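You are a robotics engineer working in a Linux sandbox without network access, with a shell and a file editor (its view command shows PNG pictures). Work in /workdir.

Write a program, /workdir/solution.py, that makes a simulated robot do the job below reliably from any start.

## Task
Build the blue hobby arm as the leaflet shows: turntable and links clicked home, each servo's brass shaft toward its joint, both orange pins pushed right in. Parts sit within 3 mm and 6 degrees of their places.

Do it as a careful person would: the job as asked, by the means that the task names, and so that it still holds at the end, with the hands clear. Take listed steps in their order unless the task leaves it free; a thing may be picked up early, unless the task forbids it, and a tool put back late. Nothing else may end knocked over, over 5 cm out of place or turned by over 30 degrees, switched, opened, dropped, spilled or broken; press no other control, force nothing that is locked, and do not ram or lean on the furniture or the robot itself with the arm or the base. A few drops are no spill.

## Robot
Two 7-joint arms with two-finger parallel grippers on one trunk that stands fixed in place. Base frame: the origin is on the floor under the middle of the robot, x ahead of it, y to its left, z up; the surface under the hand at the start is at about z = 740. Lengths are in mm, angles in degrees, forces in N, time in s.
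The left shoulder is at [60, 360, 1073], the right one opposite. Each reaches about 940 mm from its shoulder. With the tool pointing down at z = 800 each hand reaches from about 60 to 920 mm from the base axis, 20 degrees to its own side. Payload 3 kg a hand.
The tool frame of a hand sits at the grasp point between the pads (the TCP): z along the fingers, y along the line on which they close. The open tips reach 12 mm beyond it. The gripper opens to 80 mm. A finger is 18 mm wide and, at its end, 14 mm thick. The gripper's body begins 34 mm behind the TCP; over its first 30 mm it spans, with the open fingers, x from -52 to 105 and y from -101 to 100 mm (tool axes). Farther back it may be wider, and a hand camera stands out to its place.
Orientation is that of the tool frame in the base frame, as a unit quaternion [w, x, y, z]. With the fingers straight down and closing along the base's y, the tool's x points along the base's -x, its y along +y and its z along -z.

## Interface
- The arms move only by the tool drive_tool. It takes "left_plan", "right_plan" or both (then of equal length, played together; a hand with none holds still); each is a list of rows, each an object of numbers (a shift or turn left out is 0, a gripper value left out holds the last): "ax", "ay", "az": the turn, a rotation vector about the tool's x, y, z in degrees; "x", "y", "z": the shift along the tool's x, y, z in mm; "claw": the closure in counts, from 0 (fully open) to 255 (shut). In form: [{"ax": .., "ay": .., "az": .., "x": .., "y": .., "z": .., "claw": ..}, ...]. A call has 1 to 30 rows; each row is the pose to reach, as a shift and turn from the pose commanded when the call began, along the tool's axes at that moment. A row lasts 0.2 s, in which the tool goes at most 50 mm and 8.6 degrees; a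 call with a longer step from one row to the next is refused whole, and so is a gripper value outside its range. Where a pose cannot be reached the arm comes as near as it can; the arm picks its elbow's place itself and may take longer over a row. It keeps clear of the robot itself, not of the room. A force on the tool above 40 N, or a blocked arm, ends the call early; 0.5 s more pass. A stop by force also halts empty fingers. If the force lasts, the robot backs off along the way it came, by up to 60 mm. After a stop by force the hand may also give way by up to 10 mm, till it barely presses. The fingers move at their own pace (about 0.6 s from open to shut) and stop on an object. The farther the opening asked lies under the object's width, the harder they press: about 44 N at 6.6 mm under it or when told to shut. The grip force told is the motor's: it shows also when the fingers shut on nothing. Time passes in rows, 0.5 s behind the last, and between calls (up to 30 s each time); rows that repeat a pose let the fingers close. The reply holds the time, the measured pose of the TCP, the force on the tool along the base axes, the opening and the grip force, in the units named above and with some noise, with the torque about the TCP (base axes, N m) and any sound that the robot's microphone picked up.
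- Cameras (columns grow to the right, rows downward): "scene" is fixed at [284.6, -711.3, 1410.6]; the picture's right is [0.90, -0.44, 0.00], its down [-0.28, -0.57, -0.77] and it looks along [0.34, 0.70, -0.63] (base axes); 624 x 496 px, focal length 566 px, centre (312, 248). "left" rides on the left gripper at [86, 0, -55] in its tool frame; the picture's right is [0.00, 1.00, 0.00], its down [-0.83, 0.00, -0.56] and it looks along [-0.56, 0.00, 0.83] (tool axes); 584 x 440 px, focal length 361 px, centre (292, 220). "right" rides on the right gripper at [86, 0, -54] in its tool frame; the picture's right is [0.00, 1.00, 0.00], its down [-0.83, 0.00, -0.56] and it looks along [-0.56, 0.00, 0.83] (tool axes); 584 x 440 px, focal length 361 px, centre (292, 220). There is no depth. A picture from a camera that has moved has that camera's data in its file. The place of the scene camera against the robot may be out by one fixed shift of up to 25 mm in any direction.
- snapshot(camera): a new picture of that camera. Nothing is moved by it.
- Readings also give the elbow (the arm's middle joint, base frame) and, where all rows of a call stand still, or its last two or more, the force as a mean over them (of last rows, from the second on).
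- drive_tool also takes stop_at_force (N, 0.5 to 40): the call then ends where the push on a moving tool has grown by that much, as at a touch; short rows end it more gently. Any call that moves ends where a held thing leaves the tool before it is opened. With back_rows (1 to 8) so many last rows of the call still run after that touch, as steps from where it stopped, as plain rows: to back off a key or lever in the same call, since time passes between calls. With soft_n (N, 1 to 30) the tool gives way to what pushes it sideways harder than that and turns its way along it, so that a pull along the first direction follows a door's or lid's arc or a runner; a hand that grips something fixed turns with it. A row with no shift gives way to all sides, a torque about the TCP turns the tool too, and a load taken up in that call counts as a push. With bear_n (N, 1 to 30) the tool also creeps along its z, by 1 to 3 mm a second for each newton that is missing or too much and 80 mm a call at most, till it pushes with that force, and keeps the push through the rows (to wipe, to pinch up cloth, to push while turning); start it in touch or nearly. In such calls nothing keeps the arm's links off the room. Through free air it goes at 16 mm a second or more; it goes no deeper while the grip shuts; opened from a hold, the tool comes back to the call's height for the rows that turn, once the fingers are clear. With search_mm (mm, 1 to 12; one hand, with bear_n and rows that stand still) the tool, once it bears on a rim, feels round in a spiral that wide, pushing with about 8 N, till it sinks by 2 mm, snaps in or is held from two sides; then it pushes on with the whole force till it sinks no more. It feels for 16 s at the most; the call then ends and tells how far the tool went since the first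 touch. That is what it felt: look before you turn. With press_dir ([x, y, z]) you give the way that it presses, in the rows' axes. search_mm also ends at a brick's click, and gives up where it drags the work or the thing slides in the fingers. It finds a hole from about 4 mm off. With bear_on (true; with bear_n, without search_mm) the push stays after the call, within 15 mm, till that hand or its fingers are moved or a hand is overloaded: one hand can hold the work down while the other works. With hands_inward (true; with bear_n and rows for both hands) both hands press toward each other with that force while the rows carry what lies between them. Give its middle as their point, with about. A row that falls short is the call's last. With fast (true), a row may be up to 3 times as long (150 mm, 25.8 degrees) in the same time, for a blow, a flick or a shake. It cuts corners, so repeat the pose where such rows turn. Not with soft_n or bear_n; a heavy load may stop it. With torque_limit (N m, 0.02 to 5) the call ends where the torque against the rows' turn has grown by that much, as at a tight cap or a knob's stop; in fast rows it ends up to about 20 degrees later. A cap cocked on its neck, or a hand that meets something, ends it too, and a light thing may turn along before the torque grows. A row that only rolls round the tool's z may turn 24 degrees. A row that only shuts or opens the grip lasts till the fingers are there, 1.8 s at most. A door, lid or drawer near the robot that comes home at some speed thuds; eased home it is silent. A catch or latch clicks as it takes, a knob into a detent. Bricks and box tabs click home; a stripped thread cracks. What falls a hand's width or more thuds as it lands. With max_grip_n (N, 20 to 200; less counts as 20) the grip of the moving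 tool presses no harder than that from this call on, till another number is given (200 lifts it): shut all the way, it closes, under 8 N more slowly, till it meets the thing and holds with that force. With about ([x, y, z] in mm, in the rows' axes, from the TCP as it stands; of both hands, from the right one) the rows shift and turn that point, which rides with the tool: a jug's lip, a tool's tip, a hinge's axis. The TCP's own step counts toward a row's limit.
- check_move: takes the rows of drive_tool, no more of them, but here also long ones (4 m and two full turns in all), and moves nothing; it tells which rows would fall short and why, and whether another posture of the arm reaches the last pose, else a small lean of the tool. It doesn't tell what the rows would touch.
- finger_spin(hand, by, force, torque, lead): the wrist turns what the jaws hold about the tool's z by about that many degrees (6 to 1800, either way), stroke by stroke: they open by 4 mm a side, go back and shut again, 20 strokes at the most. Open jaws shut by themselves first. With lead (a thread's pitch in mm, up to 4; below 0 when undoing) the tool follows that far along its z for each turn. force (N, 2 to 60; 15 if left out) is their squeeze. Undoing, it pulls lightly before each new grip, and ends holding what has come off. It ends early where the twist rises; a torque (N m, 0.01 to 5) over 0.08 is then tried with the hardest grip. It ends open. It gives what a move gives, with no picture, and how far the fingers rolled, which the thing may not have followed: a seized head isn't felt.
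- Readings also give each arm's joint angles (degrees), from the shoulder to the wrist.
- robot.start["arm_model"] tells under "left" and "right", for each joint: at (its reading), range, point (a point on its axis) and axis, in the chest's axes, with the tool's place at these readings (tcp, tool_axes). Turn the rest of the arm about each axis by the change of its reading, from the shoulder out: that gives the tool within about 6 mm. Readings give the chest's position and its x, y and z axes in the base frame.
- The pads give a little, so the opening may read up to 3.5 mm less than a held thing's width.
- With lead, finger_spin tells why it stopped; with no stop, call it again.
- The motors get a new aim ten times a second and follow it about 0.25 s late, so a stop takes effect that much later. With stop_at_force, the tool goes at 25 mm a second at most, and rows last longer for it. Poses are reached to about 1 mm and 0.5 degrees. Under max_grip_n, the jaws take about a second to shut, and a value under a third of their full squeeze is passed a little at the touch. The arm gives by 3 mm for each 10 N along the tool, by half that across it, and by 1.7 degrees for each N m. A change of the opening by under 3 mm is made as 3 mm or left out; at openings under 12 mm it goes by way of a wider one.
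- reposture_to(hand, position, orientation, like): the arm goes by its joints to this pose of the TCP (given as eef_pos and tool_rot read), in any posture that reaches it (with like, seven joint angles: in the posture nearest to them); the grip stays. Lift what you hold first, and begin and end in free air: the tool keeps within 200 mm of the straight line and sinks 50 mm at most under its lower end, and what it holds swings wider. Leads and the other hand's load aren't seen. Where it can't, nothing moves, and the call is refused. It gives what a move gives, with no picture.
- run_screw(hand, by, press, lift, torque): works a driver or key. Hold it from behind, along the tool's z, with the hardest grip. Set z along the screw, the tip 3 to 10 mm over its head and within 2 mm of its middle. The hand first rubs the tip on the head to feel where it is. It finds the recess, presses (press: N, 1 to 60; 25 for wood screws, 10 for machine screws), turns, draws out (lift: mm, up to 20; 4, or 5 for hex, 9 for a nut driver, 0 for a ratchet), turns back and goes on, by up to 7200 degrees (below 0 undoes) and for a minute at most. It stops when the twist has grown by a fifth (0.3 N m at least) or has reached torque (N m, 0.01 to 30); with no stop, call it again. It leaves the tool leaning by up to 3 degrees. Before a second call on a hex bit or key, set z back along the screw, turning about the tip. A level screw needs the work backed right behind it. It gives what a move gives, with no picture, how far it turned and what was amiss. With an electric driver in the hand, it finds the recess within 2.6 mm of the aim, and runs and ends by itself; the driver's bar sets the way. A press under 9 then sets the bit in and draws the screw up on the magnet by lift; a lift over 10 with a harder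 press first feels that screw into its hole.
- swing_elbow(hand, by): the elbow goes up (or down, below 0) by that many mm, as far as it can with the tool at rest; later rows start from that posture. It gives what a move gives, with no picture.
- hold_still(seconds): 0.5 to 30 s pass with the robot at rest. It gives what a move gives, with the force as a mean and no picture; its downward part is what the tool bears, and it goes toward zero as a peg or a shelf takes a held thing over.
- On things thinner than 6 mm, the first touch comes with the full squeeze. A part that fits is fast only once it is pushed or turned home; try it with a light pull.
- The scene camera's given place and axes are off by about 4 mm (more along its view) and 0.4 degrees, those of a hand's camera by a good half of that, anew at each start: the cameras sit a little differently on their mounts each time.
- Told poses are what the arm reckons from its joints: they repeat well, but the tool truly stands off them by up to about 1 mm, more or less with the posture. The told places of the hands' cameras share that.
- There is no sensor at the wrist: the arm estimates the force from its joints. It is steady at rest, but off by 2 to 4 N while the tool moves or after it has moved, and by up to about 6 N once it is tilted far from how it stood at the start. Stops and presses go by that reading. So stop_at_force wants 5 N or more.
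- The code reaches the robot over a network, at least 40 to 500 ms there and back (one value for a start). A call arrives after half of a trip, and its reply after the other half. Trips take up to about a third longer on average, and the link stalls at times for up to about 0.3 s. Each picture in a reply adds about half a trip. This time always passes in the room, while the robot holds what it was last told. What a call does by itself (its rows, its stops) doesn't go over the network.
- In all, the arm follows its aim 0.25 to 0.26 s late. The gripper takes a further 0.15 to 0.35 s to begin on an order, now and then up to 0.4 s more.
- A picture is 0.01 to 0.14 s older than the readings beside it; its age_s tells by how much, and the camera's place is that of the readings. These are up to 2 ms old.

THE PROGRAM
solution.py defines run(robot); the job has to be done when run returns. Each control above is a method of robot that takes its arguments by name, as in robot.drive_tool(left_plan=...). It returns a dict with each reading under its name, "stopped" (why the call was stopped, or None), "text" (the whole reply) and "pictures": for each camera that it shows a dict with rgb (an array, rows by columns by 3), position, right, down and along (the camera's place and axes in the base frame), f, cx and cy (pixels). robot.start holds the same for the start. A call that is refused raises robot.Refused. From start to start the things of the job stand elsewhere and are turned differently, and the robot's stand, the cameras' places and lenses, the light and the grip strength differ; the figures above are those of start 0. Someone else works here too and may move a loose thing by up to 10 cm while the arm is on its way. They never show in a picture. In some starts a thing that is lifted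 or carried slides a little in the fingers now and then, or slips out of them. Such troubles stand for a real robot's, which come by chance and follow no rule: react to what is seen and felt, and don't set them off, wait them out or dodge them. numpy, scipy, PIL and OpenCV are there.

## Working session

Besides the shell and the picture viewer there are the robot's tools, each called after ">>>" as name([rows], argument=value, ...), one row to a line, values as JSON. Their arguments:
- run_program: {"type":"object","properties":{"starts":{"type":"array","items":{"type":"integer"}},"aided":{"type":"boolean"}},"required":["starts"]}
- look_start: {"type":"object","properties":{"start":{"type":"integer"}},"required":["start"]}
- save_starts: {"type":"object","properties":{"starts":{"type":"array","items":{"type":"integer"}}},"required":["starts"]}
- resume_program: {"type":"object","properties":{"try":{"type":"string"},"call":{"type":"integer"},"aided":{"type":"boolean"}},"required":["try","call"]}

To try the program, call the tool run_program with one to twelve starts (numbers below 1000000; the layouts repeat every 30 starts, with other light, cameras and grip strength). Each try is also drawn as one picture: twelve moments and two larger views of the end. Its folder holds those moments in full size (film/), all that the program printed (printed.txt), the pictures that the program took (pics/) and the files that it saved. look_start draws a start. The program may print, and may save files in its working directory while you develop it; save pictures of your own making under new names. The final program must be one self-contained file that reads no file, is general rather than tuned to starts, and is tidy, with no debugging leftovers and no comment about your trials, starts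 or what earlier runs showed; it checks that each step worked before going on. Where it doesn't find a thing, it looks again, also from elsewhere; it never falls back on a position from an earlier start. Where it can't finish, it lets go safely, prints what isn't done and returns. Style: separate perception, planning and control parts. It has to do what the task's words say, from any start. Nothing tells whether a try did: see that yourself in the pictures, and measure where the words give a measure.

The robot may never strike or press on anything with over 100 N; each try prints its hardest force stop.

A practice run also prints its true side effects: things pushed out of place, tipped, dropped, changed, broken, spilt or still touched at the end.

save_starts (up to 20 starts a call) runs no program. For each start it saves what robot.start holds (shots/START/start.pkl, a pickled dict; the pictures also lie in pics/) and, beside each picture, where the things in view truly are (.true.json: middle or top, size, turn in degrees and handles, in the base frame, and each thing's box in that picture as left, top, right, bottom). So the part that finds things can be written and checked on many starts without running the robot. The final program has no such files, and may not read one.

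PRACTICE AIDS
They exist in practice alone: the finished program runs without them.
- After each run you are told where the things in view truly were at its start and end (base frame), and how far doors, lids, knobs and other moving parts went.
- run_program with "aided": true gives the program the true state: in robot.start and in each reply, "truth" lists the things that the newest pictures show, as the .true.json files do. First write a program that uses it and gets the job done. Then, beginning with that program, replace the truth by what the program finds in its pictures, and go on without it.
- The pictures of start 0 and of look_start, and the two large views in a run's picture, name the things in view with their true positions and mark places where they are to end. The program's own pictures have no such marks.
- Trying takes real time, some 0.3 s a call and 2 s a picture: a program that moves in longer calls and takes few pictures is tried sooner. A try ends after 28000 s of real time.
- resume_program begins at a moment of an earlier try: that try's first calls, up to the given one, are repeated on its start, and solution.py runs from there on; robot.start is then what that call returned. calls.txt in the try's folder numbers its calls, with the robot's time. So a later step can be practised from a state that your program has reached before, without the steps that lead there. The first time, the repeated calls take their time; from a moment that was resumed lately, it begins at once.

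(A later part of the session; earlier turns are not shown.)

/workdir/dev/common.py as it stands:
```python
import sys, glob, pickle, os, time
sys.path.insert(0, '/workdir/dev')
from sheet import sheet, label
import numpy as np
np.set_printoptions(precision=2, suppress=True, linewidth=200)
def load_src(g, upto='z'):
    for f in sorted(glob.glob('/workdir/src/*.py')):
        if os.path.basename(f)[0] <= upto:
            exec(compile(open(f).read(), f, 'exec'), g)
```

```bash
cd /workdir; cat src/ff_scene.py
```

```text
def spreads(millimetres, degrees):
    return np.array([millimetres] * 3 + [math.radians(degrees)] * 3)


ARM_WOBBLE, NO_WOBBLE = spreads(0.8, 0.25), spreads(0.08, 0.04)


def find_base(views):
    """The base, with its screws across the robot's line of sight, or None if the views do not show it plainly."""
    field, matches = Field(views, [BLUE], [], (300, -500, TABLE), np.array([1000, 400, TABLE + 30]), 2.5), []
    for _ in range(6):
        for guess in field.candidates(BASE, True)[:1]:
            field.rule_out(apply(guess, template_of(BASE).filled[0]), 45)
            matches += [Match(BASE, shift(spot) @ turn(Z, -90), views, [], reach=5, wobble=spreads(2, 0.4))
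                        for spot in guess[:3, 3] + lifted(np.vstack([(0, 0), circle(5, 6)]), 0)]
    best = max(matches, key=lambda match: match.merit, default=None)
    return Thing(BASE, best.pose) if best and best.is_sound and best.merit > 4 else None


def misplacement(step, seat, where):
    """How far a part stands out of its seat, how far it is off to the side, and by what angle it is turned."""
    kind = step.kind
    local = inverse(seat) @ where @ kind.symmetries
    local = local[angle_between(local, np.eye(4)).argmin()]
    offset = apply(local, kind.shape.centre) - kind.shape.centre
    angle = angle_between(local, np.eye(4)) if len(kind.symmetries) == 1 else np.degrees(np.arccos(min(local[2, 2], 1)))
    return -offset @ step.way, np.linalg.norm(np.cross(offset, step.way)), angle


class Scene:
    """What is known of the table: the things on it, the part that each step has built in, and the clutter."""

    EXPECTED = (LEAFLET, LEAFLET, TURNTABLE, LINK_STAND, FINGER_STAND, UPPER_ARM, FOREARM, PALM, FINGER, FINGER,
                LARGE_SERVO, SMALL_SERVO, RING, MOTOR, PIN, PIN)

    def __init__(self, base, views):
        self.base, self.things, self.built, self.clutter = base, [base], {}, None
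        self.good = 0.78 * evidence(calibrate(base, views))[0]

    def bodies(self, *without):
        return [thing.body for thing in self.things if thing not in without]

    def loose(self, kind=None):
        return [thing for thing in self.things
                if thing not in self.built.values() and thing.kind.sites and kind in (None, thing.kind)]

    def part(self, kind):
        return next(thing for thing in [self.base, *self.built.values()] if thing.kind is kind)

    def parent(self, step):
        return self.part(step.parent)

    def seat(self, step):
        return self.parent(step).pose @ step.seat

    def unbuild(self, step):
        """Counts the part of a step as loose again, and so those that sit on it."""
        self.built = {each: part for each, part in self.built.items()
                      if each is not step and each.parent is not step.kind}

    def straightening(self, kind):
        """The move that takes back the turn which a built part has within the play of its socket."""
        seat = self.seat(next(step for step in STEPS if step.kind is kind))
        x, y = (inverse(seat) @ self.part(kind).pose)[:2, 0]
        return seat @ turn(Z, -math.degrees(math.atan2(y, x))) @ inverse(seat)

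    def missing(self):
        kinds = list(self.EXPECTED)
        for thing in self.things[1:]:
            kinds.remove(thing.kind)
        return kinds

    def search(self, kind, views, area=None):
        """Adds a thing of the kind that the views show in the area, if there is one, and returns it."""
        middle = self.base.centre[:2]
        whole = middle + (((100, -950), (420, 350)) if kind is LEAFLET else ((-400, -480), (300, 290)))
        low, high = whole if area is None else np.clip(area, *whole)
        match = locate(kind, views, self.bodies(), low, high, self.good)
        if match:
            self.things.append(Thing(kind, match.pose))
            if self.clutter:
                self.clutter.explain(self.things[-1].body)
        return match and self.things[-1]

    def map_clutter(self, views):
        middle = self.base.centre[:2]
        self.clutter = Clutter(views, self.bodies(), middle - (420, 720), middle + (320, 300))

    def review(self, thing, views):
        """Corrects the pose of a loose thing, which may also be the other way round, from close
        views. Returns the match, or None if they do not show it there."""
        kind, bodies = thing.kind, self.bodies(thing)
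        twins = kind.half_turns if kind in (LARGE_SERVO, SMALL_SERVO) else []
        guesses = [thing.pose @ twin for twin in [np.eye(4), *twins]]
        best = max((Match(kind, guess, views, bodies, slack=spreads(1.2, 2), wobble=ARM_WOBBLE) for guess in guesses),
                   key=lambda match: match.merit)
        if not best.is_sound:
            return None
        thing.pose = best.pose
        return best

    def anchor(self, parent, views, bodies):
        """Corrects the views' cameras by where they show a built part."""
        slack = spreads(*{BASE: (0.02, 0.02), PALM: (0.6, 2)}.get(parent.kind, (0.6, 0.7)))
        match = Match(parent.kind, parent.pose, views, self.bodies(parent) + bodies, slack=slack, wobble=ARM_WOBBLE)
        parent.pose = match.pose
        for view in views:
            view.correct(match.pose @ inverse(match.as_seen(view)))
        return match

    def in_jaws(self, load, views, wobble):
        """Corrects where the load sits in the hand of the first view, also if it has slid. Returns the match."""
        kind, tool = load.kind, views[0].tool
        axes, lever = tool[:3, :3], apply(tool, load.centre) - tool[:3, 3]
        rates = np.block([[axes, np.cross(axes.T, lever).T], [np.zeros((3, 3)), axes]])
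        slack = rates @ np.diag([2, 0.5, 2, *np.radians([1, 4, 1])]) ** 2 @ rates.T
        slides = [np.eye(4)] + [shift(x, 0, z) @ turn(Y, angle) for angle in (0, -10, 10, -22, 22)
                                for x, z in [(0, 0), *circle(6, 6)]][1:]
        best = None
        for slide in slides:
            match = Match(kind, tool @ slide @ load.pose, views, self.bodies(), slack=slack, wobble=wobble)
            best = match if best is None or match.merit > best.merit else best
            if best.support > self.good or not best.lines:
                break
        if best.is_sound:
            load.pose = inverse(tool) @ best.as_seen(views[0])
        return best

    def standing_out(self, step, part, views):
        """Corrects the pose of a part that was put in. Returns how far it stands out of its seat, or None if the
        views do not show it in it."""
        self.anchor(self.parent(step), views, [])
        seat = self.seat(step)
        home, way = pose(part.pose[:3, :3], seat[:3, 3]), seat[:3, :3] @ step.way
        guesses = [part.pose] + [shift(-out * way) @ home for out in (0, 3, 6, 9)]
        match = max((Match(part.kind, guess, views, self.bodies(part), slack=spreads(2, 3), wobble=NO_WOBBLE)
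                     for guess in guesses), key=lambda match: match.merit)
        if not match.is_sound:
            return None
        part.pose = match.pose
        out, aside, angle = misplacement(step, seat, part.pose)
        return out if aside < 2.5 and angle < (5 if out < 1 else 9) else None
```

```bash
cd /workdir; cat src/j_build.py
```

```text
# Camera places (x, y, heading, dip) high over the table: the first in the robot's frame, the others from the base.
FIRST_LOOKS = {"right": [(340, -240, 0, 56), (400, -300, 40, 56), (540, -360, 75, 56)],
               "left": [(340, -40, 0, 56), (400, 300, -40, 56), (540, 360, -75, 56)]}
SURVEY = {"right": [(-130, -215, 0, 62), (-120, -480, 0, 56), (-60, -330, -45, 56), (-150, -535, 90, 56),
                    (70, -495, 90, 56), (100, -175, 135, 56), (30, -275, 180, 64), (-70, -75, -90, 60)],
          "left": [(-330, 225, -45, 56), (-110, 105, 0, 62), (-110, 385, -90, 56), (70, 285, -90, 56),
                   (50, 45, 180, 64), (-10, -75, 90, 60)]}
SURVEY_HEIGHT = TABLE + 370
BASE_LOOKS = [(0, 56, 260), (60, 50, 280), (140, 65, 240), (-70, 56, 260)]


def unseen_space(far):
    """What the arms keep out of till they have seen the table: all that is low, and the leaflet's side."""
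    solids = box((0, 1300), 2000, (TABLE, TABLE + 135), OTHER) + box((far, 1300), 2000, (TABLE, TABLE + 265), OTHER)
    return Space([(Shape(solids), np.eye(4))])


class Observer:
    """Moves the arms through free air and looks at the scene."""

    def __init__(self, robot):
        self.machine = Machine(robot)
        self.planner = Planner(self.machine.arms)
        self.scene, self.unseen = None, unseen_space(800)
        self.holder = self.load = self.grip = None
        self.last_seen = {}

    def space(self, *without):
        return self.unseen or Space(self.scene.bodies(*without), self.scene.clutter)

    @property
    def held(self):
        """The load as a thing in the room."""
        return Thing(self.load.kind, self.machine.tool(self.holder) @ self.load.pose)

    @property
    def doubt(self):
        """How far the load may swing out of its place if it turns between the pads."""
        reach = np.linalg.norm(self.load.probes[:, ::2], axis=1).max()
        return max(0.3 * reach, 25 * self.grip.is_rough)

    def mover(self, hand, *without):
        machine, idle = self.machine, other(hand)
        space = self.space(*without).beside(machine.arms[idle], machine.joints(idle), machine.opening(idle))
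        mover = Mover(machine.arms[hand], space.plus(self.held.body) if self.holder == idle else space,
                      machine.joints(hand), machine.opening(hand))
        if self.holder == hand:
            mover.load, mover.doubt = self.load, self.doubt
        return mover

    def helper(self, hand, tools, *without):
        """A mover for the other hand that keeps clear of this hand at some poses near its own."""
        mover, arm = self.mover(other(hand), *without), self.machine.arms[hand]
        for posture in arm.solve(np.array(tools), self.machine.joints(hand), ease=False, margin=3)[0]:
            mover.space = mover.space.beside(arm, posture, min(self.machine.opening(hand) + 14, 80))
        return mover

    def travel(self, hand, tool, joints):
        if not self.machine.travel(self.mover(hand), tool, joints, insist=True):
            raise Trouble(f"the {hand} arm has no free way")

    def try_travel(self, hand, tool, insist=False):
        """Goes to a pose in any posture; returns whether it could."""
        mover = self.mover(hand)
        (joints,), (cost,) = mover.postures(tool[None])
        return cost < np.inf and mover.room(tool[None])[0] > 5 and self.machine.travel(mover, tool, joints, insist)

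    def try_parking(self, hand, insist=False):
        aside = pose(DOWNWARD, (330, 580 * SIDE[hand], 1130))
        return np.linalg.norm((self.machine.tool(hand) - aside)[:3, 3]) < 20 or self.try_travel(hand, aside, insist)

    def park(self, hand):
        """Takes an arm to its own side; if the other is in the way, that goes first."""
        if not self.try_parking(hand):
            self.try_parking(other(hand))
            if not self.try_parking(hand, insist=True):
                raise Trouble(f"the {hand} arm cannot get out of the way")

    def view(self, hand):
        machine, idle = self.machine, other(hand)
        screen = hand_shape(round(machine.opening(idle))), machine.tool(idle)
        return View(machine.picture(hand), machine.rigs[hand], machine.opening(hand), [screen])

    def views_from(self, hand, looks):
        """Views from those of some camera places (eye, heading, dip) that the hand can get to."""
        self.park(other(hand))
        mount = self.machine.rigs[hand].mount
        return [self.view(hand) for look in looks if self.try_travel(hand, look_pose(mount, *look))]

    def high_views(self, hand, origin, places):
        return self.views_from(hand, [((origin[0] + x, origin[1] + y, SURVEY_HEIGHT), heading, dip)
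                                      for x, y, heading, dip in places])

    def look_at(self, mover, points, distance, unlike=()):
        """Takes a hand to where its camera sees some points well; returns whether it could."""
        hand = mover.arm.hand
        lookouts = self.planner.lookouts(mover, self.machine.rigs[hand].mount, points, distance, unlike)
        return any(self.machine.travel(self.mover(hand), tool, joints) for tool, joints in lookouts[:6])

    def close_views(self, points, count, distance, unlike=()):
        """So many views of some points from different sides, by the nearer hand or else by the other."""
        views, nearer = [], HANDS[int(points[:, 1].mean() < 0)]
        for hand in (nearer, other(nearer)):
            while len(views) < count:
                self.park(other(hand))
                if not self.look_at(self.mover(hand), points, distance, [view.eye for view in [*unlike, *views]]):
                    break
                views.append(self.view(hand))
        return views

    def survey(self):
        """Finds the base, calibrates the cameras on it, and finds all else on the table."""
        views, base = [], None
        for places in zip(*FIRST_LOOKS.values()):
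            if not base:
                for hand, place in zip(FIRST_LOOKS, places):
                    views += self.high_views(hand, (0, 0), [place])
                for rig in self.machine.rigs.values():
                    rig.wood = wood_colour([view.rgb for view in views if view.rig is rig])
                base = find_base(views)
        if not base:
            raise Trouble("the base is nowhere to be seen")
        self.unseen = unseen_space(base.centre[0] + 180)
        for hand in HANDS:
            views += self.high_views(hand, base.centre, SURVEY[hand])
            aims = [(-SIDE[hand] * heading, dip, far) for heading, dip, far in BASE_LOOKS]
            views += self.views_from(hand, [(base.centre - far * sight(heading, dip), heading, dip)
                                            for heading, dip, far in aims])
        self.scene = Scene(base, views)
        for kind in self.scene.missing():
            self.scene.search(kind, views)
        self.scene.map_clutter(views)
        self.unseen = None

    def find(self, kind, near):
        """Looks for a thing: first round a place, then everywhere."""
        views = self.close_views(lifted(circle(70, 12) + near[:2], TABLE + 10), 3, 300)
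        if self.scene.search(kind, views, near[:2] + np.array([[-170], [170]])):
            return
        for hand in HANDS:
            views += self.high_views(hand, self.scene.base.centre, SURVEY[hand])
        if not self.scene.search(kind, views):
            raise Trouble(f"the {kind.name} is nowhere to be seen")

    def forget(self, thing):
        """Takes a thing out of the scene, to be looked for again."""
        self.scene.things.remove(thing)
        self.last_seen[thing.kind] = thing.centre

    def review(self, thing, views):
        """Corrects the pose of a loose thing, which the last of some views must show; returns the match."""
        match = self.scene.review(thing, views)
        if not match or not match.fits(views[-1]):
            self.forget(thing)
            raise Trouble(f"the {thing.kind.name} is not where it was")
        return match

    def inspect(self, thing):
        """Takes a close look at a loose thing from two sides, and returns the views."""
        views = self.close_views(thing.probes, 2, 110 + 1.2 * thing.kind.shape.radius)
        if views:
            self.review(thing, views)
        return views


class Handler(Observer):
    """Picks things up, passes them on and lays them down. The load's pose is in the frame of the holder's tool."""

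    @contextmanager
    def attempt(self, tool):
        """Has the planner shun a pose of the tool if what is done there fails."""
        try:
            yield
        except Trouble:
            self.planner.failed.append(tool)
            raise

    def take(self, hand, kind, grip):
        self.holder, self.load = hand, Thing(kind, inverse(grip.tool))
        self.grip = Grip(grip.tool, grip.width, is_rough=grip.is_rough)

    def check_load(self):
        """Notices if the load has slipped out, or has turned so that the jaws have another opening."""
        if not self.load:
            return
        if self.machine.was_stopped or not self.grip.explains(self.machine.opening(self.holder)):
            self.machine.set_opening(self.holder, 0)
        opening, held = self.machine.opening(self.holder), self.held
        if opening < EMPTY_JAWS:
            self.last_seen[held.kind] = held.centre
            self.holder = self.load = self.grip = None
            raise Trouble(f"the {held.kind.name} slipped out")
        if not self.grip.explains(opening):
            self.grip = Grip(self.grip.tool, max(self.grip.width, opening + 2), is_rough=True)
            raise Trouble(f"the {held.kind.name} has turned in the jaws")

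    def see_load(self, views, wobble):
        """Corrects where the load sits in the jaws; the first view is the holder's. Returns the match."""
        before, match = self.load.pose, self.scene.in_jaws(self.load, views, wobble)
        self.grip = Grip(inverse(self.load.pose), self.grip.width, is_rough=not match.is_sound)
        if not match.is_sound or self.load.kind.apart(before, self.load.pose) > 4:
            raise Trouble(f"the {self.load.kind.name} has slid in the jaws")
        return match

    def close_on(self, hand, grip, goal, retreat, opening):
        """Takes open jaws to a pose and shuts them. If they do not hold the thing as they should, they go back."""
        machine = self.machine
        machine.glide(hand, slid(goal, 0.6 * retreat))
        if machine.feel(hand, goal) < 2.5:
            machine.set_opening(hand, 0)
            if grip.explains(machine.opening(hand)):
                return
            machine.set_opening(hand, opening)
        machine.glide(hand, slid(goal, retreat))
        raise Trouble("the jaws missed")

    def grasp(self, thing, pick, views):
        """Picks a thing up."""
        machine, hand, planned = self.machine, pick.arm.hand, thing.pose
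        self.park(other(hand))
        machine.set_opening(hand, pick.opening)
        with self.attempt(pick.tool):
            self.travel(hand, slid(pick.tool, pick.retreat), pick.joints)
        view = self.view(hand)
        match, on_thing = self.review(thing, views + [view]), inverse(planned) @ pick.tool
        room = self.space().hand_room((thing.pose @ on_thing)[None], pick.opening)[0]
        if room < -0.6 or thing.kind.apart(planned, thing.pose) > 6:
            raise Trouble(f"the {thing.kind.name} lies otherwise than it seemed")
        with self.attempt(pick.tool):
            self.close_on(hand, pick.grip, match.as_seen(view) @ on_thing, pick.retreat, pick.opening)
        self.scene.things.remove(thing)
        self.take(hand, thing.kind, pick.grip)
        down = machine.tool(hand)
        is_up = any(machine.feel(hand, slid(down, pick.lift), 15, 0) < 5 for _ in range(2))
        self.check_load()
        if not is_up:
            machine.feel(hand, down, 5)
            self.forget(self.release(pick))
            raise Trouble(f"the {thing.kind.name} does not come free")

    def draw_back(self, hand, offset):
        """Draws open jaws off a thing; if they catch on it, they open wider."""
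        machine = self.machine
        goal = slid(machine.tool(hand), offset)
        if machine.feel(hand, goal, 12, 4) > 15:
            machine.set_opening(hand, min(machine.opening(hand) + 12, 80))
            if machine.feel(hand, goal, 12, 4) > 15:
                raise Trouble(f"the {hand} hand is caught")

    def release(self, access):
        """Lets go of the load, draws the hand back, and returns the part as a thing of the scene."""
        machine, hand, thing = self.machine, self.holder, self.held
        machine.set_opening(hand, access.opening)
        self.scene.things.append(thing)
        self.holder = self.load = self.grip = None
        self.draw_back(hand, access.retreat)
        return thing

    def lay_down(self):
        """Lays the load on a bare spot."""
        hand, grip = self.holder, self.grip
        layings = self.planner.layings(self.space(), self.held, [grip], [hand], self.scene.base)
        laying = best_of(layings) or min(layings, key=lambda laying: laying.cost, default=None)
        if not laying:
            raise Trouble(f"there is no place for the {self.load.kind.name}")
        self.park(other(hand))
        with self.attempt(laying.tool):
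            self.travel(hand, slid(laying.tool, (30 + 1.6 * self.doubt) * Z), laying.joints)
        self.check_load()
        short = self.machine.feel(hand, laying.tool, 5)
        thing = self.release(laying)
        if grip.is_rough or short > 4 or not thing.kind.rests_firmly(thing.pose[2, :3]):
            self.forget(thing)

    def hand_over(self, handover):
        """Passes the load to the other hand, which first has a look at it from the side."""
        machine, giver, taker, grip = self.machine, self.holder, other(self.holder), handover.taker.grip
        opening, ready = grip.opening(Handover.SPARE), handover.where @ grip.tool @ shift(-Access.RETREAT * Z)
        with self.attempt(handover.taker.tool):
            self.park(taker)
            self.travel(giver, handover.where @ self.grip.tool, handover.postures[0])
            self.check_load()
            machine.set_opening(taker, opening)
            eyes = [machine.eye(giver), (ready @ machine.rigs[taker].mount)[:3, 3]]
            views = [self.view(taker)] if self.look_at(self.mover(taker), self.held.probes, 170, eyes) else []
            self.travel(taker, ready, handover.postures[1])
            self.check_load()
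            views = [self.view(giver), *views, self.view(taker)]
            goal = self.see_load(views, ARM_WOBBLE).as_seen(views[-1]) @ grip.tool
            self.close_on(taker, grip, goal, -Access.RETREAT * goal[:3, 2], opening)
        machine.set_opening(giver, self.grip.opening(Handover.SPARE))
        self.take(taker, self.load.kind, grip)
        self.draw_back(giver, -Access.RETREAT * machine.tool(giver)[:3, 2])
        self.check_load()

    def set_aside(self, thing, views):
< truncated lines 299-323 >
...turn points[order[:len(points) * 2 // 3]]

    def line_up(self, step, fitting, hands):
        """Brings the load straight before its seat, by sight; returns the tool's pose at which it is in."""
        machine, hand, parent = self.machine, self.holder, self.scene.parent(step)
        on_parent = inverse(parent.pose) @ fitting.thing.pose
        for _ in range(4):
            views = [self.view(eye) for eye in hands]
            self.scene.anchor(parent, views, [self.held.body])
            match, place = self.see_load(views, NO_WOBBLE), parent.pose @ on_parent
            goal = machine.tool(hand) @ inverse(views[0].tool) @ place @ self.grip.tool
            _, aside, angle = misplacement(step, place, match.pose)
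            if aside < 2 and angle < 2:
                break
            machine.glide(hand, slid(goal, fitting.lift), 4)
        return goal

    def poke(self, hand, touches, way):
        """Brings shut jaws to just before the first of some touches that they can get to. Returns the tool's pose
        at the touch, or None."""
        if touches:
            self.machine.set_opening(hand, 0)
        return next((tool for _, tool, joints in touches
                     if self.machine.travel(self.mover(hand), slid(tool, -30 * way), joints)), None)

    @contextmanager
    def steadied(self, step, hand, tools):
        """While a hand works high on the arm, at some poses, the other holds the turntable down if it can."""
        machine, helper, touch = self.machine, other(hand), None
        for spots in HOLD_DOWN_SPOTS if step.levers else ():
            turntable = self.scene.part(TURNTABLE)
            touches = self.planner.touches(self.helper(hand, tools, turntable), turntable, spots, -Z, 0)
            touch = self.poke(helper, touches, -Z)
            if touch is not None:
                machine.glide(helper, slid(touch, 3 * Z), 5)
                machine.lean(helper, 22)
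                break
        try:
            yield
        finally:
            if touch is not None:
                machine.glide(helper, slid(touch, 38 * Z), 5)

    def insert(self, step, fitting, goal):
        """Slides the load, which is lined up, into its seat. Where it meets a rim, it tries a little to the side."""
        machine, hand, way = self.machine, self.holder, -unit(fitting.lift)
        for before in (4, 8):
            machine.glide(hand, slid(goal, fitting.lift + before * way), 2)
        unloaded, ends = machine.force(hand), slid(goal, SEARCH @ self.scene.seat(step)[:3, :3].T)
        for is_retry, end in enumerate(ends):
            if is_retry:
                machine.nudge(hand, across((end - machine.tool(hand))[:3, 3], way) - 5 * way)
            self.check_load()
            machine.creep(hand, end, way, step.touch, unloaded)
            if (goal - machine.tool(hand))[:3, 3] @ way < 2.6:
                return
        machine.glide(hand, slid(goal, fitting.lift), 5)
        raise Trouble(f"the {step.kind.name} does not go in")

    def fit(self, step, fitting):
        """Puts the load into its seat, and returns it as a thing of the scene."""
        machine, hand = self.machine, self.holder
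        self.park(other(hand))
        with self.attempt(fitting.tool):
            self.travel(hand, slid(fitting.tool, fitting.lift), fitting.joints)
        self.check_load()
        tools = [fitting.tool, slid(fitting.tool, fitting.retreat)]
        eye, points = machine.eye(hand), self.joint_points(step, self.held)
        level_eye = points.mean(0) + across(eye - points.mean(0), unit(fitting.lift))
        watched = self.look_at(self.helper(hand, tools), points, 170, [eye, level_eye])
        self.check_load()
        goal = self.line_up(step, fitting, [hand, other(hand)][:1 + watched])
        with self.steadied(step, hand, tools):
            self.insert(step, fitting, goal)
            self.check_load()
            if step.parent is PALM:
                machine.glide(hand, self.scene.straightening(PALM) @ machine.tool(hand), 0.5)
            return self.release(fitting)

    def reach_for(self, step, part, way, depth):
        """Brings the better placed hand to just before a part's button; returns it and its pose at the touch."""
        movers = {hand: Mover(arm, self.space(part), arm.home, 0) for hand, arm in self.machine.arms.items()}
        touches = {hand: self.planner.touches(movers[hand], part, step.button[None], way, depth) for hand in HANDS}
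        costs = {hand: step.cost(hand) + touches[hand][0][0] for hand in HANDS if touches[hand]}
        for hand in sorted(costs, key=costs.get):
            self.park(other(hand))
            touch = self.poke(hand, touches[hand], way)
            if touch is not None:
                return hand, touch
        return None, None

    def press(self, step, part, force):
        """Pushes a part with the fingertips: with a force till it snaps in, or with none just as far as its seat.
        Returns whether it snapped."""
        machine, seat = self.machine, self.scene.seat(step)
        way = seat[:3, :3] @ step.way
        out = (seat - part.pose)[:3, 3] @ way
        hand, touch = self.reach_for(step, part, way, out)
        if not hand:
            return False
        view = self.view(hand)
        self.scene.anchor(self.scene.parent(step), [view], [])
        touch = machine.tool(hand) @ inverse(view.tool) @ touch
        with self.steadied(step, hand, [touch]):
            for before in (14, 8, 3):
                machine.glide(hand, slid(touch, -before * way), 4)
            end = slid(touch, (out + (6 if force else -0.2 * step.levers)) * way)
            gone, snapped = machine.creep(hand, end, way, force or step.touch, machine.force(hand))
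            machine.nudge(hand, -gone)
            machine.glide(hand, slid(touch, -30 * way), 6)
        return snapped

    def click_again(self):
        """After a catch was heard to let go, presses each one home; the turntable's is reached through its servo."""
        self.machine.popped, built = False, self.scene.built
        turntable, servo, *links = [step for step in STEPS if step.click or step.kind is LARGE_SERVO]
        for step in [servo if servo in built else turntable, *links]:
            if step in built:
                self.press(step, built[step], step.click or turntable.click)

    def measure(self, step, part):
        """How far a part that was put in stands out of its seat, with all earlier catches home."""
        if self.machine.popped:
            self.click_again()
        earlier = []
        for _ in range(2):
            earlier = self.close_views(self.joint_points(step, part), 2, 170, earlier)
            out = self.scene.standing_out(step, part, earlier)
            if out is not None:
                return out
        raise Trouble(f"the {step.kind.name} is not in its seat")

    def finish(self, step, part, tolerance):
        """Checks a part that was put in, and presses it till it is home."""
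        is_fast = not step.click
        for more in (0, 4, 4):
            if self.measure(step, part) < tolerance and is_fast:
                return
            is_fast |= self.press(step, part, step.click and step.click + more)
        if self.measure(step, part) > (1.6 if is_fast else 0.7):
            raise Trouble(f"the {step.kind.name} is not home")

    def recheck(self):
        """Checks again the parts that no catch holds. One that is not home has to be fitted anew."""
        built = self.scene.built
        for step in [step for step in built if not step.click and step.parent is not BASE]:
            try:
                self.finish(step, built[step], 1.6)
            except Trouble:
                self.scene.unbuild(step)
                raise


class Builder(Fitter):
    """Goes through the leaflet's steps."""

    def __init__(self, robot):
        super().__init__(robot)
        self.in_the_way, self.is_done = [], False

    @property
    def steps_left(self):
        return [step for step in STEPS if not self.scene or step not in self.scene.built]

    @property
    def meeting_spot(self):
        return np.array([self.scene.base.centre[0] - 220, 0, TABLE + 150])

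    def deliver(self, step):
        """Puts the load in, or else passes it to the other hand, or else lays it down."""
        space, seat, planner = self.space(), self.scene.seat(step), self.planner
        fitting = best_of(planner.fittings(space, step, seat, [self.grip], [self.holder]))
        if fitting:
            part = self.fit(step, fitting)
            self.finish(step, part, 1.1)
            return self.scene.built.update({step: part})
        holding = Access(self.machine.arms[self.holder], space, self.load, self.grip, Z, None, 0)
        holding.extra = 0
        takers = planner.fittings(space, step, seat, grips_of(step.kind), [other(self.holder)])
        handover = best_of(handovers([holding], takers, self.meeting_spot))
        return self.hand_over(handover) if handover else self.lay_down()

    def best_pick(self, space, step, seat, picks):
        """The pick that leads to a fitting at the least cost, by itself or through a handover, or None."""
        direct = self.planner.direct(space, step, seat, picks)
        options = [(direct.cost + direct.extra, direct.chosen[0])] if direct else []
        if picks and (not direct or options[0][0] > 7):
            takers = self.planner.fittings(space, step, seat, grips_of(step.kind))
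            handover = best_of(handovers(picks, takers, self.meeting_spot))
            options += [(handover.cost + handover.extra + 1, handover.giver)] if handover else []
        return min(options, key=lambda option: option[0], default=(0, None))[1]

    def make_room(self, point, wanted):
        """Sets aside a loose thing near a point, other than the one that is wanted."""
        nearness = {thing: np.linalg.norm(thing.probes - point, axis=1).min() for thing in self.scene.loose()}
        for thing in sorted(nearness, key=nearness.get):
            if thing is not wanted and nearness[thing] < 150 and self.set_aside(thing, self.inspect(thing)):
                return
        raise Trouble(f"there is no room to work on the {wanted.kind.name}")

    def fetch(self, step):
        """Picks up the part for a step; where that cannot lead to its seat, moves it or what is in the way."""
        seat = self.scene.seat(step)
        if not self.scene.loose(step.kind):
            return self.find(step.kind, seat[:3, 3])
        thing = min(self.scene.loose(step.kind), key=lambda thing: np.linalg.norm(thing.centre - seat[:3, 3]))
        views, space = self.inspect(thing), self.space(thing)
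        out, aside, _ = misplacement(step, seat, thing.pose)
        is_in = aside < 6 and out < step.depth
        lift = -(seat[:3, :3] @ step.way) * (step.depth + 15) if is_in else 60 * Z
        pick = self.best_pick(space, step, seat, self.planner.picks(space, thing, lift))
        if pick:
            self.grasp(thing, pick, views)
        elif not best_of(self.planner.fittings(space, step, seat, grips_of(step.kind))):
            self.make_room(seat[:3, 3], thing)
        elif not self.set_aside(thing, views):
            self.make_room(thing.centre, thing)

    def access_cost(self, step, seat, thing, space, later):
        """What it costs to get a part from a space to its seat in a later one."""
        picks = self.planner.picks(space, thing)
        plan = self.planner.direct(later, step, seat, picks) or best_of(picks)
        return plan.cost + plan.extra + 5 * isinstance(plan, Access) if plan else np.inf

    def crowded(self):
        """The loose parts that lie on the base, or will be hard to get at once the arm stands beside them."""
        base, waiting = self.scene.base, self.scene.loose()
        seats, standing, found = {BASE: base.pose}, [], []
        for step in STEPS:
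            seat = seats[step.kind] = seats[step.parent] @ step.seat
            distances = {thing: np.linalg.norm((thing.probes - base.centre)[:, :2], axis=1).min()
                         for thing in waiting if thing.kind is step.kind}
            thing = min(distances, key=distances.get, default=None)
            if thing and standing and distances[thing] < 190:
                space = self.space(thing, *set(self.scene.loose()) - set(waiting))
                later = space.plus(*standing)
                costs = [self.access_cost(step, seat, thing, each, later) for each in (space, later)]
                found += [thing] * bool(distances[thing] < 50 or costs[1] > costs[0] + 1)
            waiting = [each for each in waiting if each is not thing]
            standing.append((step.kind.shape, seat))
        return found

    def advance(self, step):
        """Does the next thing that leads on to a step or, with none left, to the end."""
        self.check_load()
        if self.load:
            is_ready = step and self.load.kind is step.kind and not self.grip.is_rough and not self.machine.popped
            self.deliver(step) if is_ready else self.lay_down()
        elif self.machine.popped:
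            self.click_again()
            self.recheck()
        elif self.last_seen:
            self.find(*self.last_seen.popitem())
        elif self.in_the_way:
            thing = self.in_the_way[0]
            if thing not in self.scene.things or not self.set_aside(thing, self.inspect(thing)):
                del self.in_the_way[0]
        elif step:
            self.fetch(step)
        else:
            self.recheck()
            self.is_done = not self.machine.popped

    def build(self):
        self.survey()
        self.in_the_way = self.crowded()
        self.assemble()

    def assemble(self):
        tries = Counter({STEPS[0]: -4 * len(self.in_the_way)})
        while not self.is_done:
            step = next(iter(self.steps_left), None)
            tries[step] += 1
            if tries[step] > (24 if step else 5):
                raise Trouble(f"the {step.kind.name} could not be fitted" if step else "the last check fails")
            try:
                self.advance(step)
            except Trouble as trouble:
                print(f"Trying again: {trouble}.")

    def withdraw(self):
        """Lays down what is still held, and takes both hands clear and back to where they began."""
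        actions = [self.lay_down] * bool(self.load) + [partial(self.park, hand) for hand in 2 * HANDS]
        for action in actions + [partial(self.try_travel, hand, arm.tool) for hand, arm in self.machine.arms.items()]:
            try:
                action()
            except Trouble as trouble:
                print(f"While withdrawing: {trouble}.")


def run(robot):
    builder = Builder(robot)
    try:
        builder.build()
        print("The arm is built.")
    except Exception as trouble:
        parts = ", ".join(step.kind.name for step in builder.steps_left)
        print(f"Not done: {trouble}. Still to be fitted: {parts or 'nothing'}.")
    builder.withdraw()
```

```bash
cd /workdir; cat dev/hooks.py; cat dev/palmstat.py; cat dev/endstat.py; cat dev/lg2.sh
```

```text
# ---------------------------------------------------------------- dev hooks
import pickle, time, os, traceback, builtins
from PIL import Image
KINDS = {k.name: k for k in list(globals().values()) if isinstance(k, Kind)}
LOG = open('log.txt', 'w'); CALLS = [0]; T0 = time.time(); SHORT = []; NPIC = [0]; BUILDER = [None]
np.set_printoptions(precision=2, suppress=True, linewidth=200)
def log(*a): builtins.print(f'[{CALLS[0]} {time.time()-T0:.0f}s]', *a, file=LOG, flush=True)
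def print(*a): log('PRINT', *a); SHORT.append(f'{CALLS[0]}:' + ' '.join(map(str, a)).replace('Trying again: ', '')); troubles()
NTROUBLE = [0]; MAX_TROUBLES = 99
def troubles():
    NTROUBLE[0] += 1
    if NTROUBLE[0] >= MAX_TROUBLES: raise KeyboardInterrupt
def tilt(T): return round(math.degrees(math.acos(np.clip(-T[2, 2], -1, 1))))
def wrap(cls, name, after=None, before=None):
    f = getattr(cls, name)
    def g(self, *a, **k):
        if before: before(self, *a, **k)
        r = f(self, *a, **k)
        if after: after(self, r, *a, **k)
        return r
    setattr(cls, name, g)
def _call(self, r, control, **k):
    CALLS[0] += 1
    if control == 'snapshot': return
    h = k.get('hand') or ('left' if 'left_plan' in k else 'right')
    extra = [l for l in r['text'].split('\n') if not l.startswith(('time_s', 'left', 'right', 'chest'))]
    if control == 'drive_tool' or extra or r['stopped']:
        log('   ', control[:5], h[0], {a: b for a, b in k.items() if a in ('stop_at_force', 'bear_n', 'search_mm')}, r[h + '_eef_pos'], 'F', r[h + '_ft_force'], 'w', r[h + '_grip_width'], '|'.join(extra).replace('the force on the tool changed by as much as was asked','TOUCH').replace('the commanded pose is now the measured one','')[:260])
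wrap(Machine, 'call', _call)
_plain_call = Machine.call
def _logged_call(self, control, **k):
    try: return _plain_call(self, control, **k)
    except Trouble as t: log('REFUSED', str(t)[:400]); raise
Machine.call = _logged_call
def overlay(name, views, items, bodies):
    ims = []
    for v in views:
        im = cv2.resize((255 * (v.rgb / 255.) ** 0.8).astype(np.uint8), None, fx=1.5, fy=1.5, interpolation=cv2.INTER_CUBIC)
        for (kind, where), col in zip(items, ((255, 0, 0), (0, 255, 0), (255, 255, 0))):
            p, _ = v.lines(kind.shape, where, bodies + [(k.shape, w) for k, w in items if w is not where])
            for u, w in ((v.project(apply(where, p))[0] + .5) * 1.5 - .5): cv2.circle(im, (round(u), round(w)), 0, col, -1)
        ims.append(im[::-1, ::-1])
    if ims: Image.fromarray(np.hstack(ims)).save(f'o{CALLS[0]:03d}_{name}.jpg', quality=88)
def mtext(m): return 'None' if m is None else f'sup {m.support:.2f} {[round(float(s.support()),2) for s in m.sightings]} like {m.likeness:.2f} n {m.lines} wob {[np.abs(s.wobble[:3]).max().round(1).item() for s in m.sightings]}'
def delta(a, b, c): return (step_between(a, b, c) * [1, 1, 1, 57.3, 57.3, 57.3]).round(1).tolist()
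OLD = {}
def _review(self, m, thing, views):
    log('review', thing.kind.name, mtext(m), delta(OLD['p'], thing.pose, thing.centre)); overlay('review', views, [(thing.kind, thing.pose)], self.bodies(thing))
wrap(Scene, 'review', _review, lambda self, thing, views: OLD.update(p=thing.pose))
wrap(Scene, 'anchor', lambda self, m, parent, views, bodies: (log('anchor', parent.kind.name, mtext(m), delta(OLD['p'], parent.pose, parent.centre)), OLD.update(parent=parent)), lambda self, parent, *a: OLD.update(p=parent.pose))
def _jaws(self, m, load, views, wobble):
    log('in_jaws', mtext(m), delta(OLD['p'], load.pose, np.zeros(3))); par = OLD.get('parent') or self.base
    overlay('jaws', views, [(load.kind, m.pose), (par.kind, par.pose)], self.bodies(par))
wrap(Scene, 'in_jaws', _jaws, lambda self, load, *a: OLD.update(p=load.pose))
wrap(Scene, 'search', lambda self, t, kind, *a: log('search', kind.name, t and ((t.centre - self.base.centre).round(), t.pose[2, :3])))
_mis = misplacement
def misplacement(step, seat, where):
    r = _mis(step, seat, where); log('misplacement out/aside/angle', np.array(r)); return r
def _measure(self, out, step, part, views):
    par = self.parent(step); overlay('measure', views, [(part.kind, part.pose), (par.kind, par.pose)], self.bodies(par, part))
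    if out is None: log('NOT SEEN IN SEAT')
wrap(Scene, 'standing_out', _measure)
def acc(a): return f'{a.arm.hand} grip {a.grip.tool[:3,3].round()} w{a.grip.width}{" ROUGH"*a.grip.is_rough} tilt {tilt(a.tool)} open {a.opening} cost {a.cost:.1f}+{a.extra:.1f} at {a.tool[:3,3].round(1)}'
wrap(Handler, 'grasp', None, lambda self, thing, pick, views: log('GRASP', thing.kind.name, acc(pick)))
wrap(Fitter, 'fit', None, lambda self, step, f: log('FIT', step.kind.name, acc(f)))
wrap(Builder, 'line_up', lambda self, g, *a: log('goal', (shift(self.machine.rigs[self.holder].offset) @ g)[:3, 3].round(1)))
wrap(Builder, 'press', None, lambda self, step, part, f: log('PRESS', step.kind.name))
wrap(Builder, 'click_again', None, lambda self: (log('CLICK AGAIN'), SHORT.append('RECLICK')))
wrap(Builder, 'poke', lambda self, t, hand, *a: log('poke', hand, None if t is None else (tilt(t), t[:3, 3].round(1))))
wrap(Handler, 'lay_down', None, lambda self: (log('LAY DOWN'), SHORT.append('lay ' + self.load.kind.name)))
wrap(Handler, 'hand_over', None, lambda self, h: (log('HANDOVER', acc(h.taker), h.where[:3, 3].round()), SHORT.append('handover')))
def state(b):
    sc = b.scene
    return dict(start={k: v for k, v in b.machine.robot.start.items() if k not in ('truth',)}, rigs={h: r.__dict__ for h, r in b.machine.rigs.items()},
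                things=[(t.kind.name, t.pose) for t in sc.things], built={STEPS.index(s): sc.things.index(t) for s, t in sc.built.items()}, good=sc.good, readings={k: v for k, v in b.machine.readings.items() if k not in ('pictures', 'truth')},
                load=b.load and (b.holder, b.load.kind.name, b.load.pose, b.grip.width, b.grip.is_rough), in_the_way=[sc.things.index(t) for t in b.in_the_way if t in sc.things], last_seen={k.name: v for k, v in b.last_seen.items()})
def checkpoint(b, *a, **k):
    st = state(b); st['start'] = OLD.setdefault('start', {k: v for k, v in st['start'].items() if k != 'pictures'}); st['clutter'] = OLD['clutter']
    pickle.dump(st, open(f'cp{CALLS[0]:03d}.pkl', 'wb')); log('CHECKPOINT')
def _survey(self, views):
    views = OLD.pop('views')
    c = dict(self.scene.clutter.__dict__); c['distance'] = np.minimum(c['distance'], 1e4).astype(np.float16)
    pickle.dump(c, open('clutter.pkl', 'wb')); OLD['clutter'] = os.path.abspath('clutter.pkl'); checkpoint(self)
    log('base', self.scene.base.pose[:3, 3], 'good', self.scene.good, 'missing', [k.name for k in self.scene.missing()], 'views', len(views))
    if SAVE_VIEWS: pickle.dump([(v.rgb, v.focal, v.centre, v.told_tool, v.opening, [h for h in HANDS if self.machine.rigs[h] is v.rig][0]) for v in views], open('views.pkl', 'wb'))
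wrap(Observer, 'survey', _survey)
wrap(Builder, 'advance', None, checkpoint)
wrap(Builder, 'crowded', lambda self, r: log('crowded', [t.kind.name for t in r]))
def restore(b, path):
    import glob
    st = pickle.load(open(path, 'rb')); sc = b.scene = Scene.__new__(Scene); b.unseen = None
    sc.things = [Thing(KINDS[n], p) for n, p in st['things']]; sc.base = sc.things[0]; sc.built = {STEPS[s]: sc.things[i] for s, i in (st['built'].items() if isinstance(st['built'], dict) else enumerate(st['built'][1:]))}; sc.good = st['good']
    cl = st['clutter'] if os.path.exists(st['clutter']) else os.path.join(os.path.dirname(path), 'clutter.pkl')
    sc.clutter = Clutter.__new__(Clutter); sc.clutter.__dict__ = pickle.load(open(cl, 'rb')); sc.clutter.distance = sc.clutter.distance.astype(np.float32)
    OLD['clutter'], OLD['start'] = os.path.abspath(cl), st['start']
    for h in HANDS: b.machine.rigs[h].__dict__ = st['rigs'][h]
    if st['load']: b.take(st['load'][0], KINDS[st['load'][1]], Grip(inverse(st['load'][2]), st['load'][3], 0, *st['load'][4:]))
    b.in_the_way = [sc.things[i] for i in st.get('in_the_way', [])]
    b.last_seen = {KINDS[n]: v for n, v in st['last_seen'].items()}
    return st
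_run = run
def run(robot):
    try:
        if RESUME:
            st = pickle.load(open(RESUME, 'rb')); CALLS[0] = int(os.path.basename(RESUME)[2:-4])
            b = Builder.__new__(Builder); now = dict(robot.start)
            class R:
                start = {**st['start'], **now, 'arm_model': st['start']['arm_model'], 'chest position': st['start']['chest position'],
                         'pictures': {h: dict(right=X, down=Y, along=Z, position=X) for h in HANDS}}
                def __getattr__(self, n): return getattr(robot, n)
            Builder.__init__(b, R()); restore(b, RESUME)
            EXPERIMENT(b) if EXPERIMENT else (b.assemble(), b.withdraw())
        elif ONLY_SURVEY: Builder(robot).survey()
        else: _run(robot)
    except KeyboardInterrupt: pass
    except Exception:
        log(traceback.format_exc()); SHORT.append(traceback.format_exc()[-200:])
    builtins.print(f'{CALLS[0]} calls {time.time()-T0:.0f}s;', '; '.join(SHORT)[-900:])
RESUME = EXPERIMENT = None; ONLY_SURVEY = SAVE_VIEWS = False
wrap(Scene, 'straightening', lambda self, m, kind: log('straighten', round(math.degrees(math.atan2(m[1, 0], m[0, 0])), 1)))
def _creep(self, r, hand, goal, way, limit, unloaded):
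    off = (goal - self.tool(hand))[:3, 3]; log('CREEP', f'{off @ way:.1f}/{np.linalg.norm(across(off, way)):.1f}', (self.force(hand) - unloaded).round(1).tolist(), 'snap' * r[1])
wrap(Machine, 'creep', _creep)

_plain_build = Builder.build
def _build(self):
    try: _plain_build(self)
    except Trouble: raise
    except Exception: log(traceback.format_exc()); SHORT.append(traceback.format_exc()[-200:]); raise
Builder.build = _build

wrap(Scene, 'map_clutter', None, lambda self, views: OLD.update(views=views))
import sys,re; sys.path.insert(0,'/workdir/dev')
from common import *
load_src(globals())
rows=[]
yaw=lambda T: math.degrees(math.atan2(T[1,0],T[0,0]))
for d in sorted(sum([glob.glob(f'/workdir/runs/{a}*') for a in sys.argv[1:]],[])):
    cps=sorted(glob.glob(d+'/cp*.pkl'),key=lambda p:int(os.path.basename(p)[2:-4]))
    S={}
    for cp in cps:
        st=pickle.load(open(cp,'rb')); S.setdefault(len(st['built']),st)
    if 12 not in S or 10 not in S or 11 not in S: continue
    L=open(d+'/log.txt').read(); s=[float(x) for x in re.findall(r'straighten (\S+)',L)]
    rel=[]
    for n in (10,11,12):
        P={k:S[n]['things'][i][1] for k,i in S[n]['built'].items()}
        rel.append(yaw(inverse(P[6])@P[9]))
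    seats={BASE:S[12]['things'][0][1]}; N={}
    for i,x in enumerate(STEPS): N[i]=seats[x.kind]=seats[x.parent]@x.seat
    mid=np.array([18.55+20.5,0,0])
    straight=apply(inverse(N[9])@P[6]@STEPS[9].seat,mid)[1]
    lat=(inverse(P[6]@STEPS[9].seat)@P[9])[:2,3]
    f=[(apply(inverse(N[i])@P[i],FINGER.shape.centre)-FINGER.shape.centre)[:2] for i in (10,11)]
    fy=[yaw(inverse(P[9])@P[i]) for i in (10,11)]
    hands=re.findall(r'FIT gripper finger (\w)',L)
    rows.append([*rel,*s[-2:],straight,*lat,*f[0],*f[1],*fy])
    print(d[-11:],'rel',np.round(rel,1),'str',s,'straight %.1f'%straight,'lat',lat.round(1),'f',f[0].round(1),f[1].round(1),'fy',np.round(fy,1),''.join(hands))
r=np.array(rows); print('mean',r.mean(0)); print('sd  ',r.std(0))
import sys; sys.path.insert(0,'/workdir/dev')
from common import *
load_src(globals())
KINDS={k.name:k for k in list(globals().values()) if isinstance(k,Kind)}
for d in sorted(sum([glob.glob(f'/workdir/runs/{a}*') for a in sys.argv[1:]],[])):
    cps=sorted(glob.glob(d+'/cp*.pkl'),key=lambda p:int(os.path.basename(p)[2:-4]))
    if not cps: continue
    st=pickle.load(open(cps[-1],'rb'))
    if len(st['built'])<12: continue
    P={s:st['things'][i][1] for s,i in st['built'].items()}
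    seats={BASE:st['things'][0][1]}; out=[]
    for i,s in enumerate(STEPS):
        seat=seats[s.parent]@s.seat; seats[s.kind]=seat
        loc=inverse(seat)@P[i]
        if s.kind is PIN:
            ax=P[i][:3,2]; n=seat[:3,2]
            out.append(f'pin yaw {math.degrees(np.cross(n,ax)[2]):+.1f} droop {math.degrees(ax[2]):+.1f} tot {math.degrees(math.acos(ax@n)):.1f}')
        elif s.kind in (TURNTABLE,FOREARM,PALM,FINGER):
            c=apply(P[i],s.kind.shape.centre)-apply(seat,s.kind.shape.centre)
            out.append(f'{s.kind.name[-6:-2]} {math.degrees(math.atan2(loc[1,0],loc[0,0])):+.1f} d{np.linalg.norm(c):.1f}')
    print(d[-11:],' | '.join(out))
#!/bin/bash
# very compact log of a run folder
d=$(ls -d /workdir/runs/$1* | tail -1); echo $d
python3 - "$d/log.txt" <<'PY'
import sys,re
out=[];last=''
for l in open(sys.argv[1]):
    m=re.match(r'\[(\d+) \d+s\]\s*(.*)',l.strip())
    if not m: out.append(l.strip()); continue
    n,t=m.groups(); t=re.sub(r'\s+',' ',t)
    if t.startswith(('GRASP','HANDOVER','FIT')):
        k=re.match(r'(\w+) (.*?) ?(left|right) grip (\[.*?\]) (w\S+)( ROUGH)? tilt (\d+)',t); out.append(('\n' if k[1]=='GRASP' else '')+f'{n} {k[1][:4]} {k[2]} {k[3][0]}{k[7]}{k[6] or ""}')
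    elif t.startswith(('PRINT','REFUSED','LAY','CLICK','NOT SEEN','crowded','base','PRESS')): out.append(f'{n} '+t[:110].replace('PRINT Trying again:','!!') if not t.startswith('PRESS') else 'press')
    elif t.startswith('misplacement'): v=[float(x) for x in t[t.index('[')+1:-1].split()]; out.append('(%.1f %.1f %.1f)'%tuple(v))
    elif t.startswith(('review','in_jaws','anchor')):
        s=re.search(r'sup (\S+)',t)
        if not s or float(s[1])<0.6: out.append(f'{n} '+t[:70])
    elif 'heard' in t or 'stopped' in t:
        f=re.search(r'F (\[.*?\])',t)[1]; out.append(f'{n} '+('STOP' if 'stopped' in t else '')+(t[t.index('heard'):][7:30] if 'heard' in t else '')+f.replace(', ',' '))
    elif t.startswith('straighten'): out.append(t)
    elif t.startswith('CREEP'): out.append('c'+t[6:].replace(', ',' '))
    elif t.startswith('poke') and 'None' in t: out.append('nopoke')
    elif t.startswith('search') and (int(n)>70 or 'None' in t): out.append(f'{n} '+t[:90].replace('array',''))
print(' | '.join(out).replace('| \n','\n'))
PY
```

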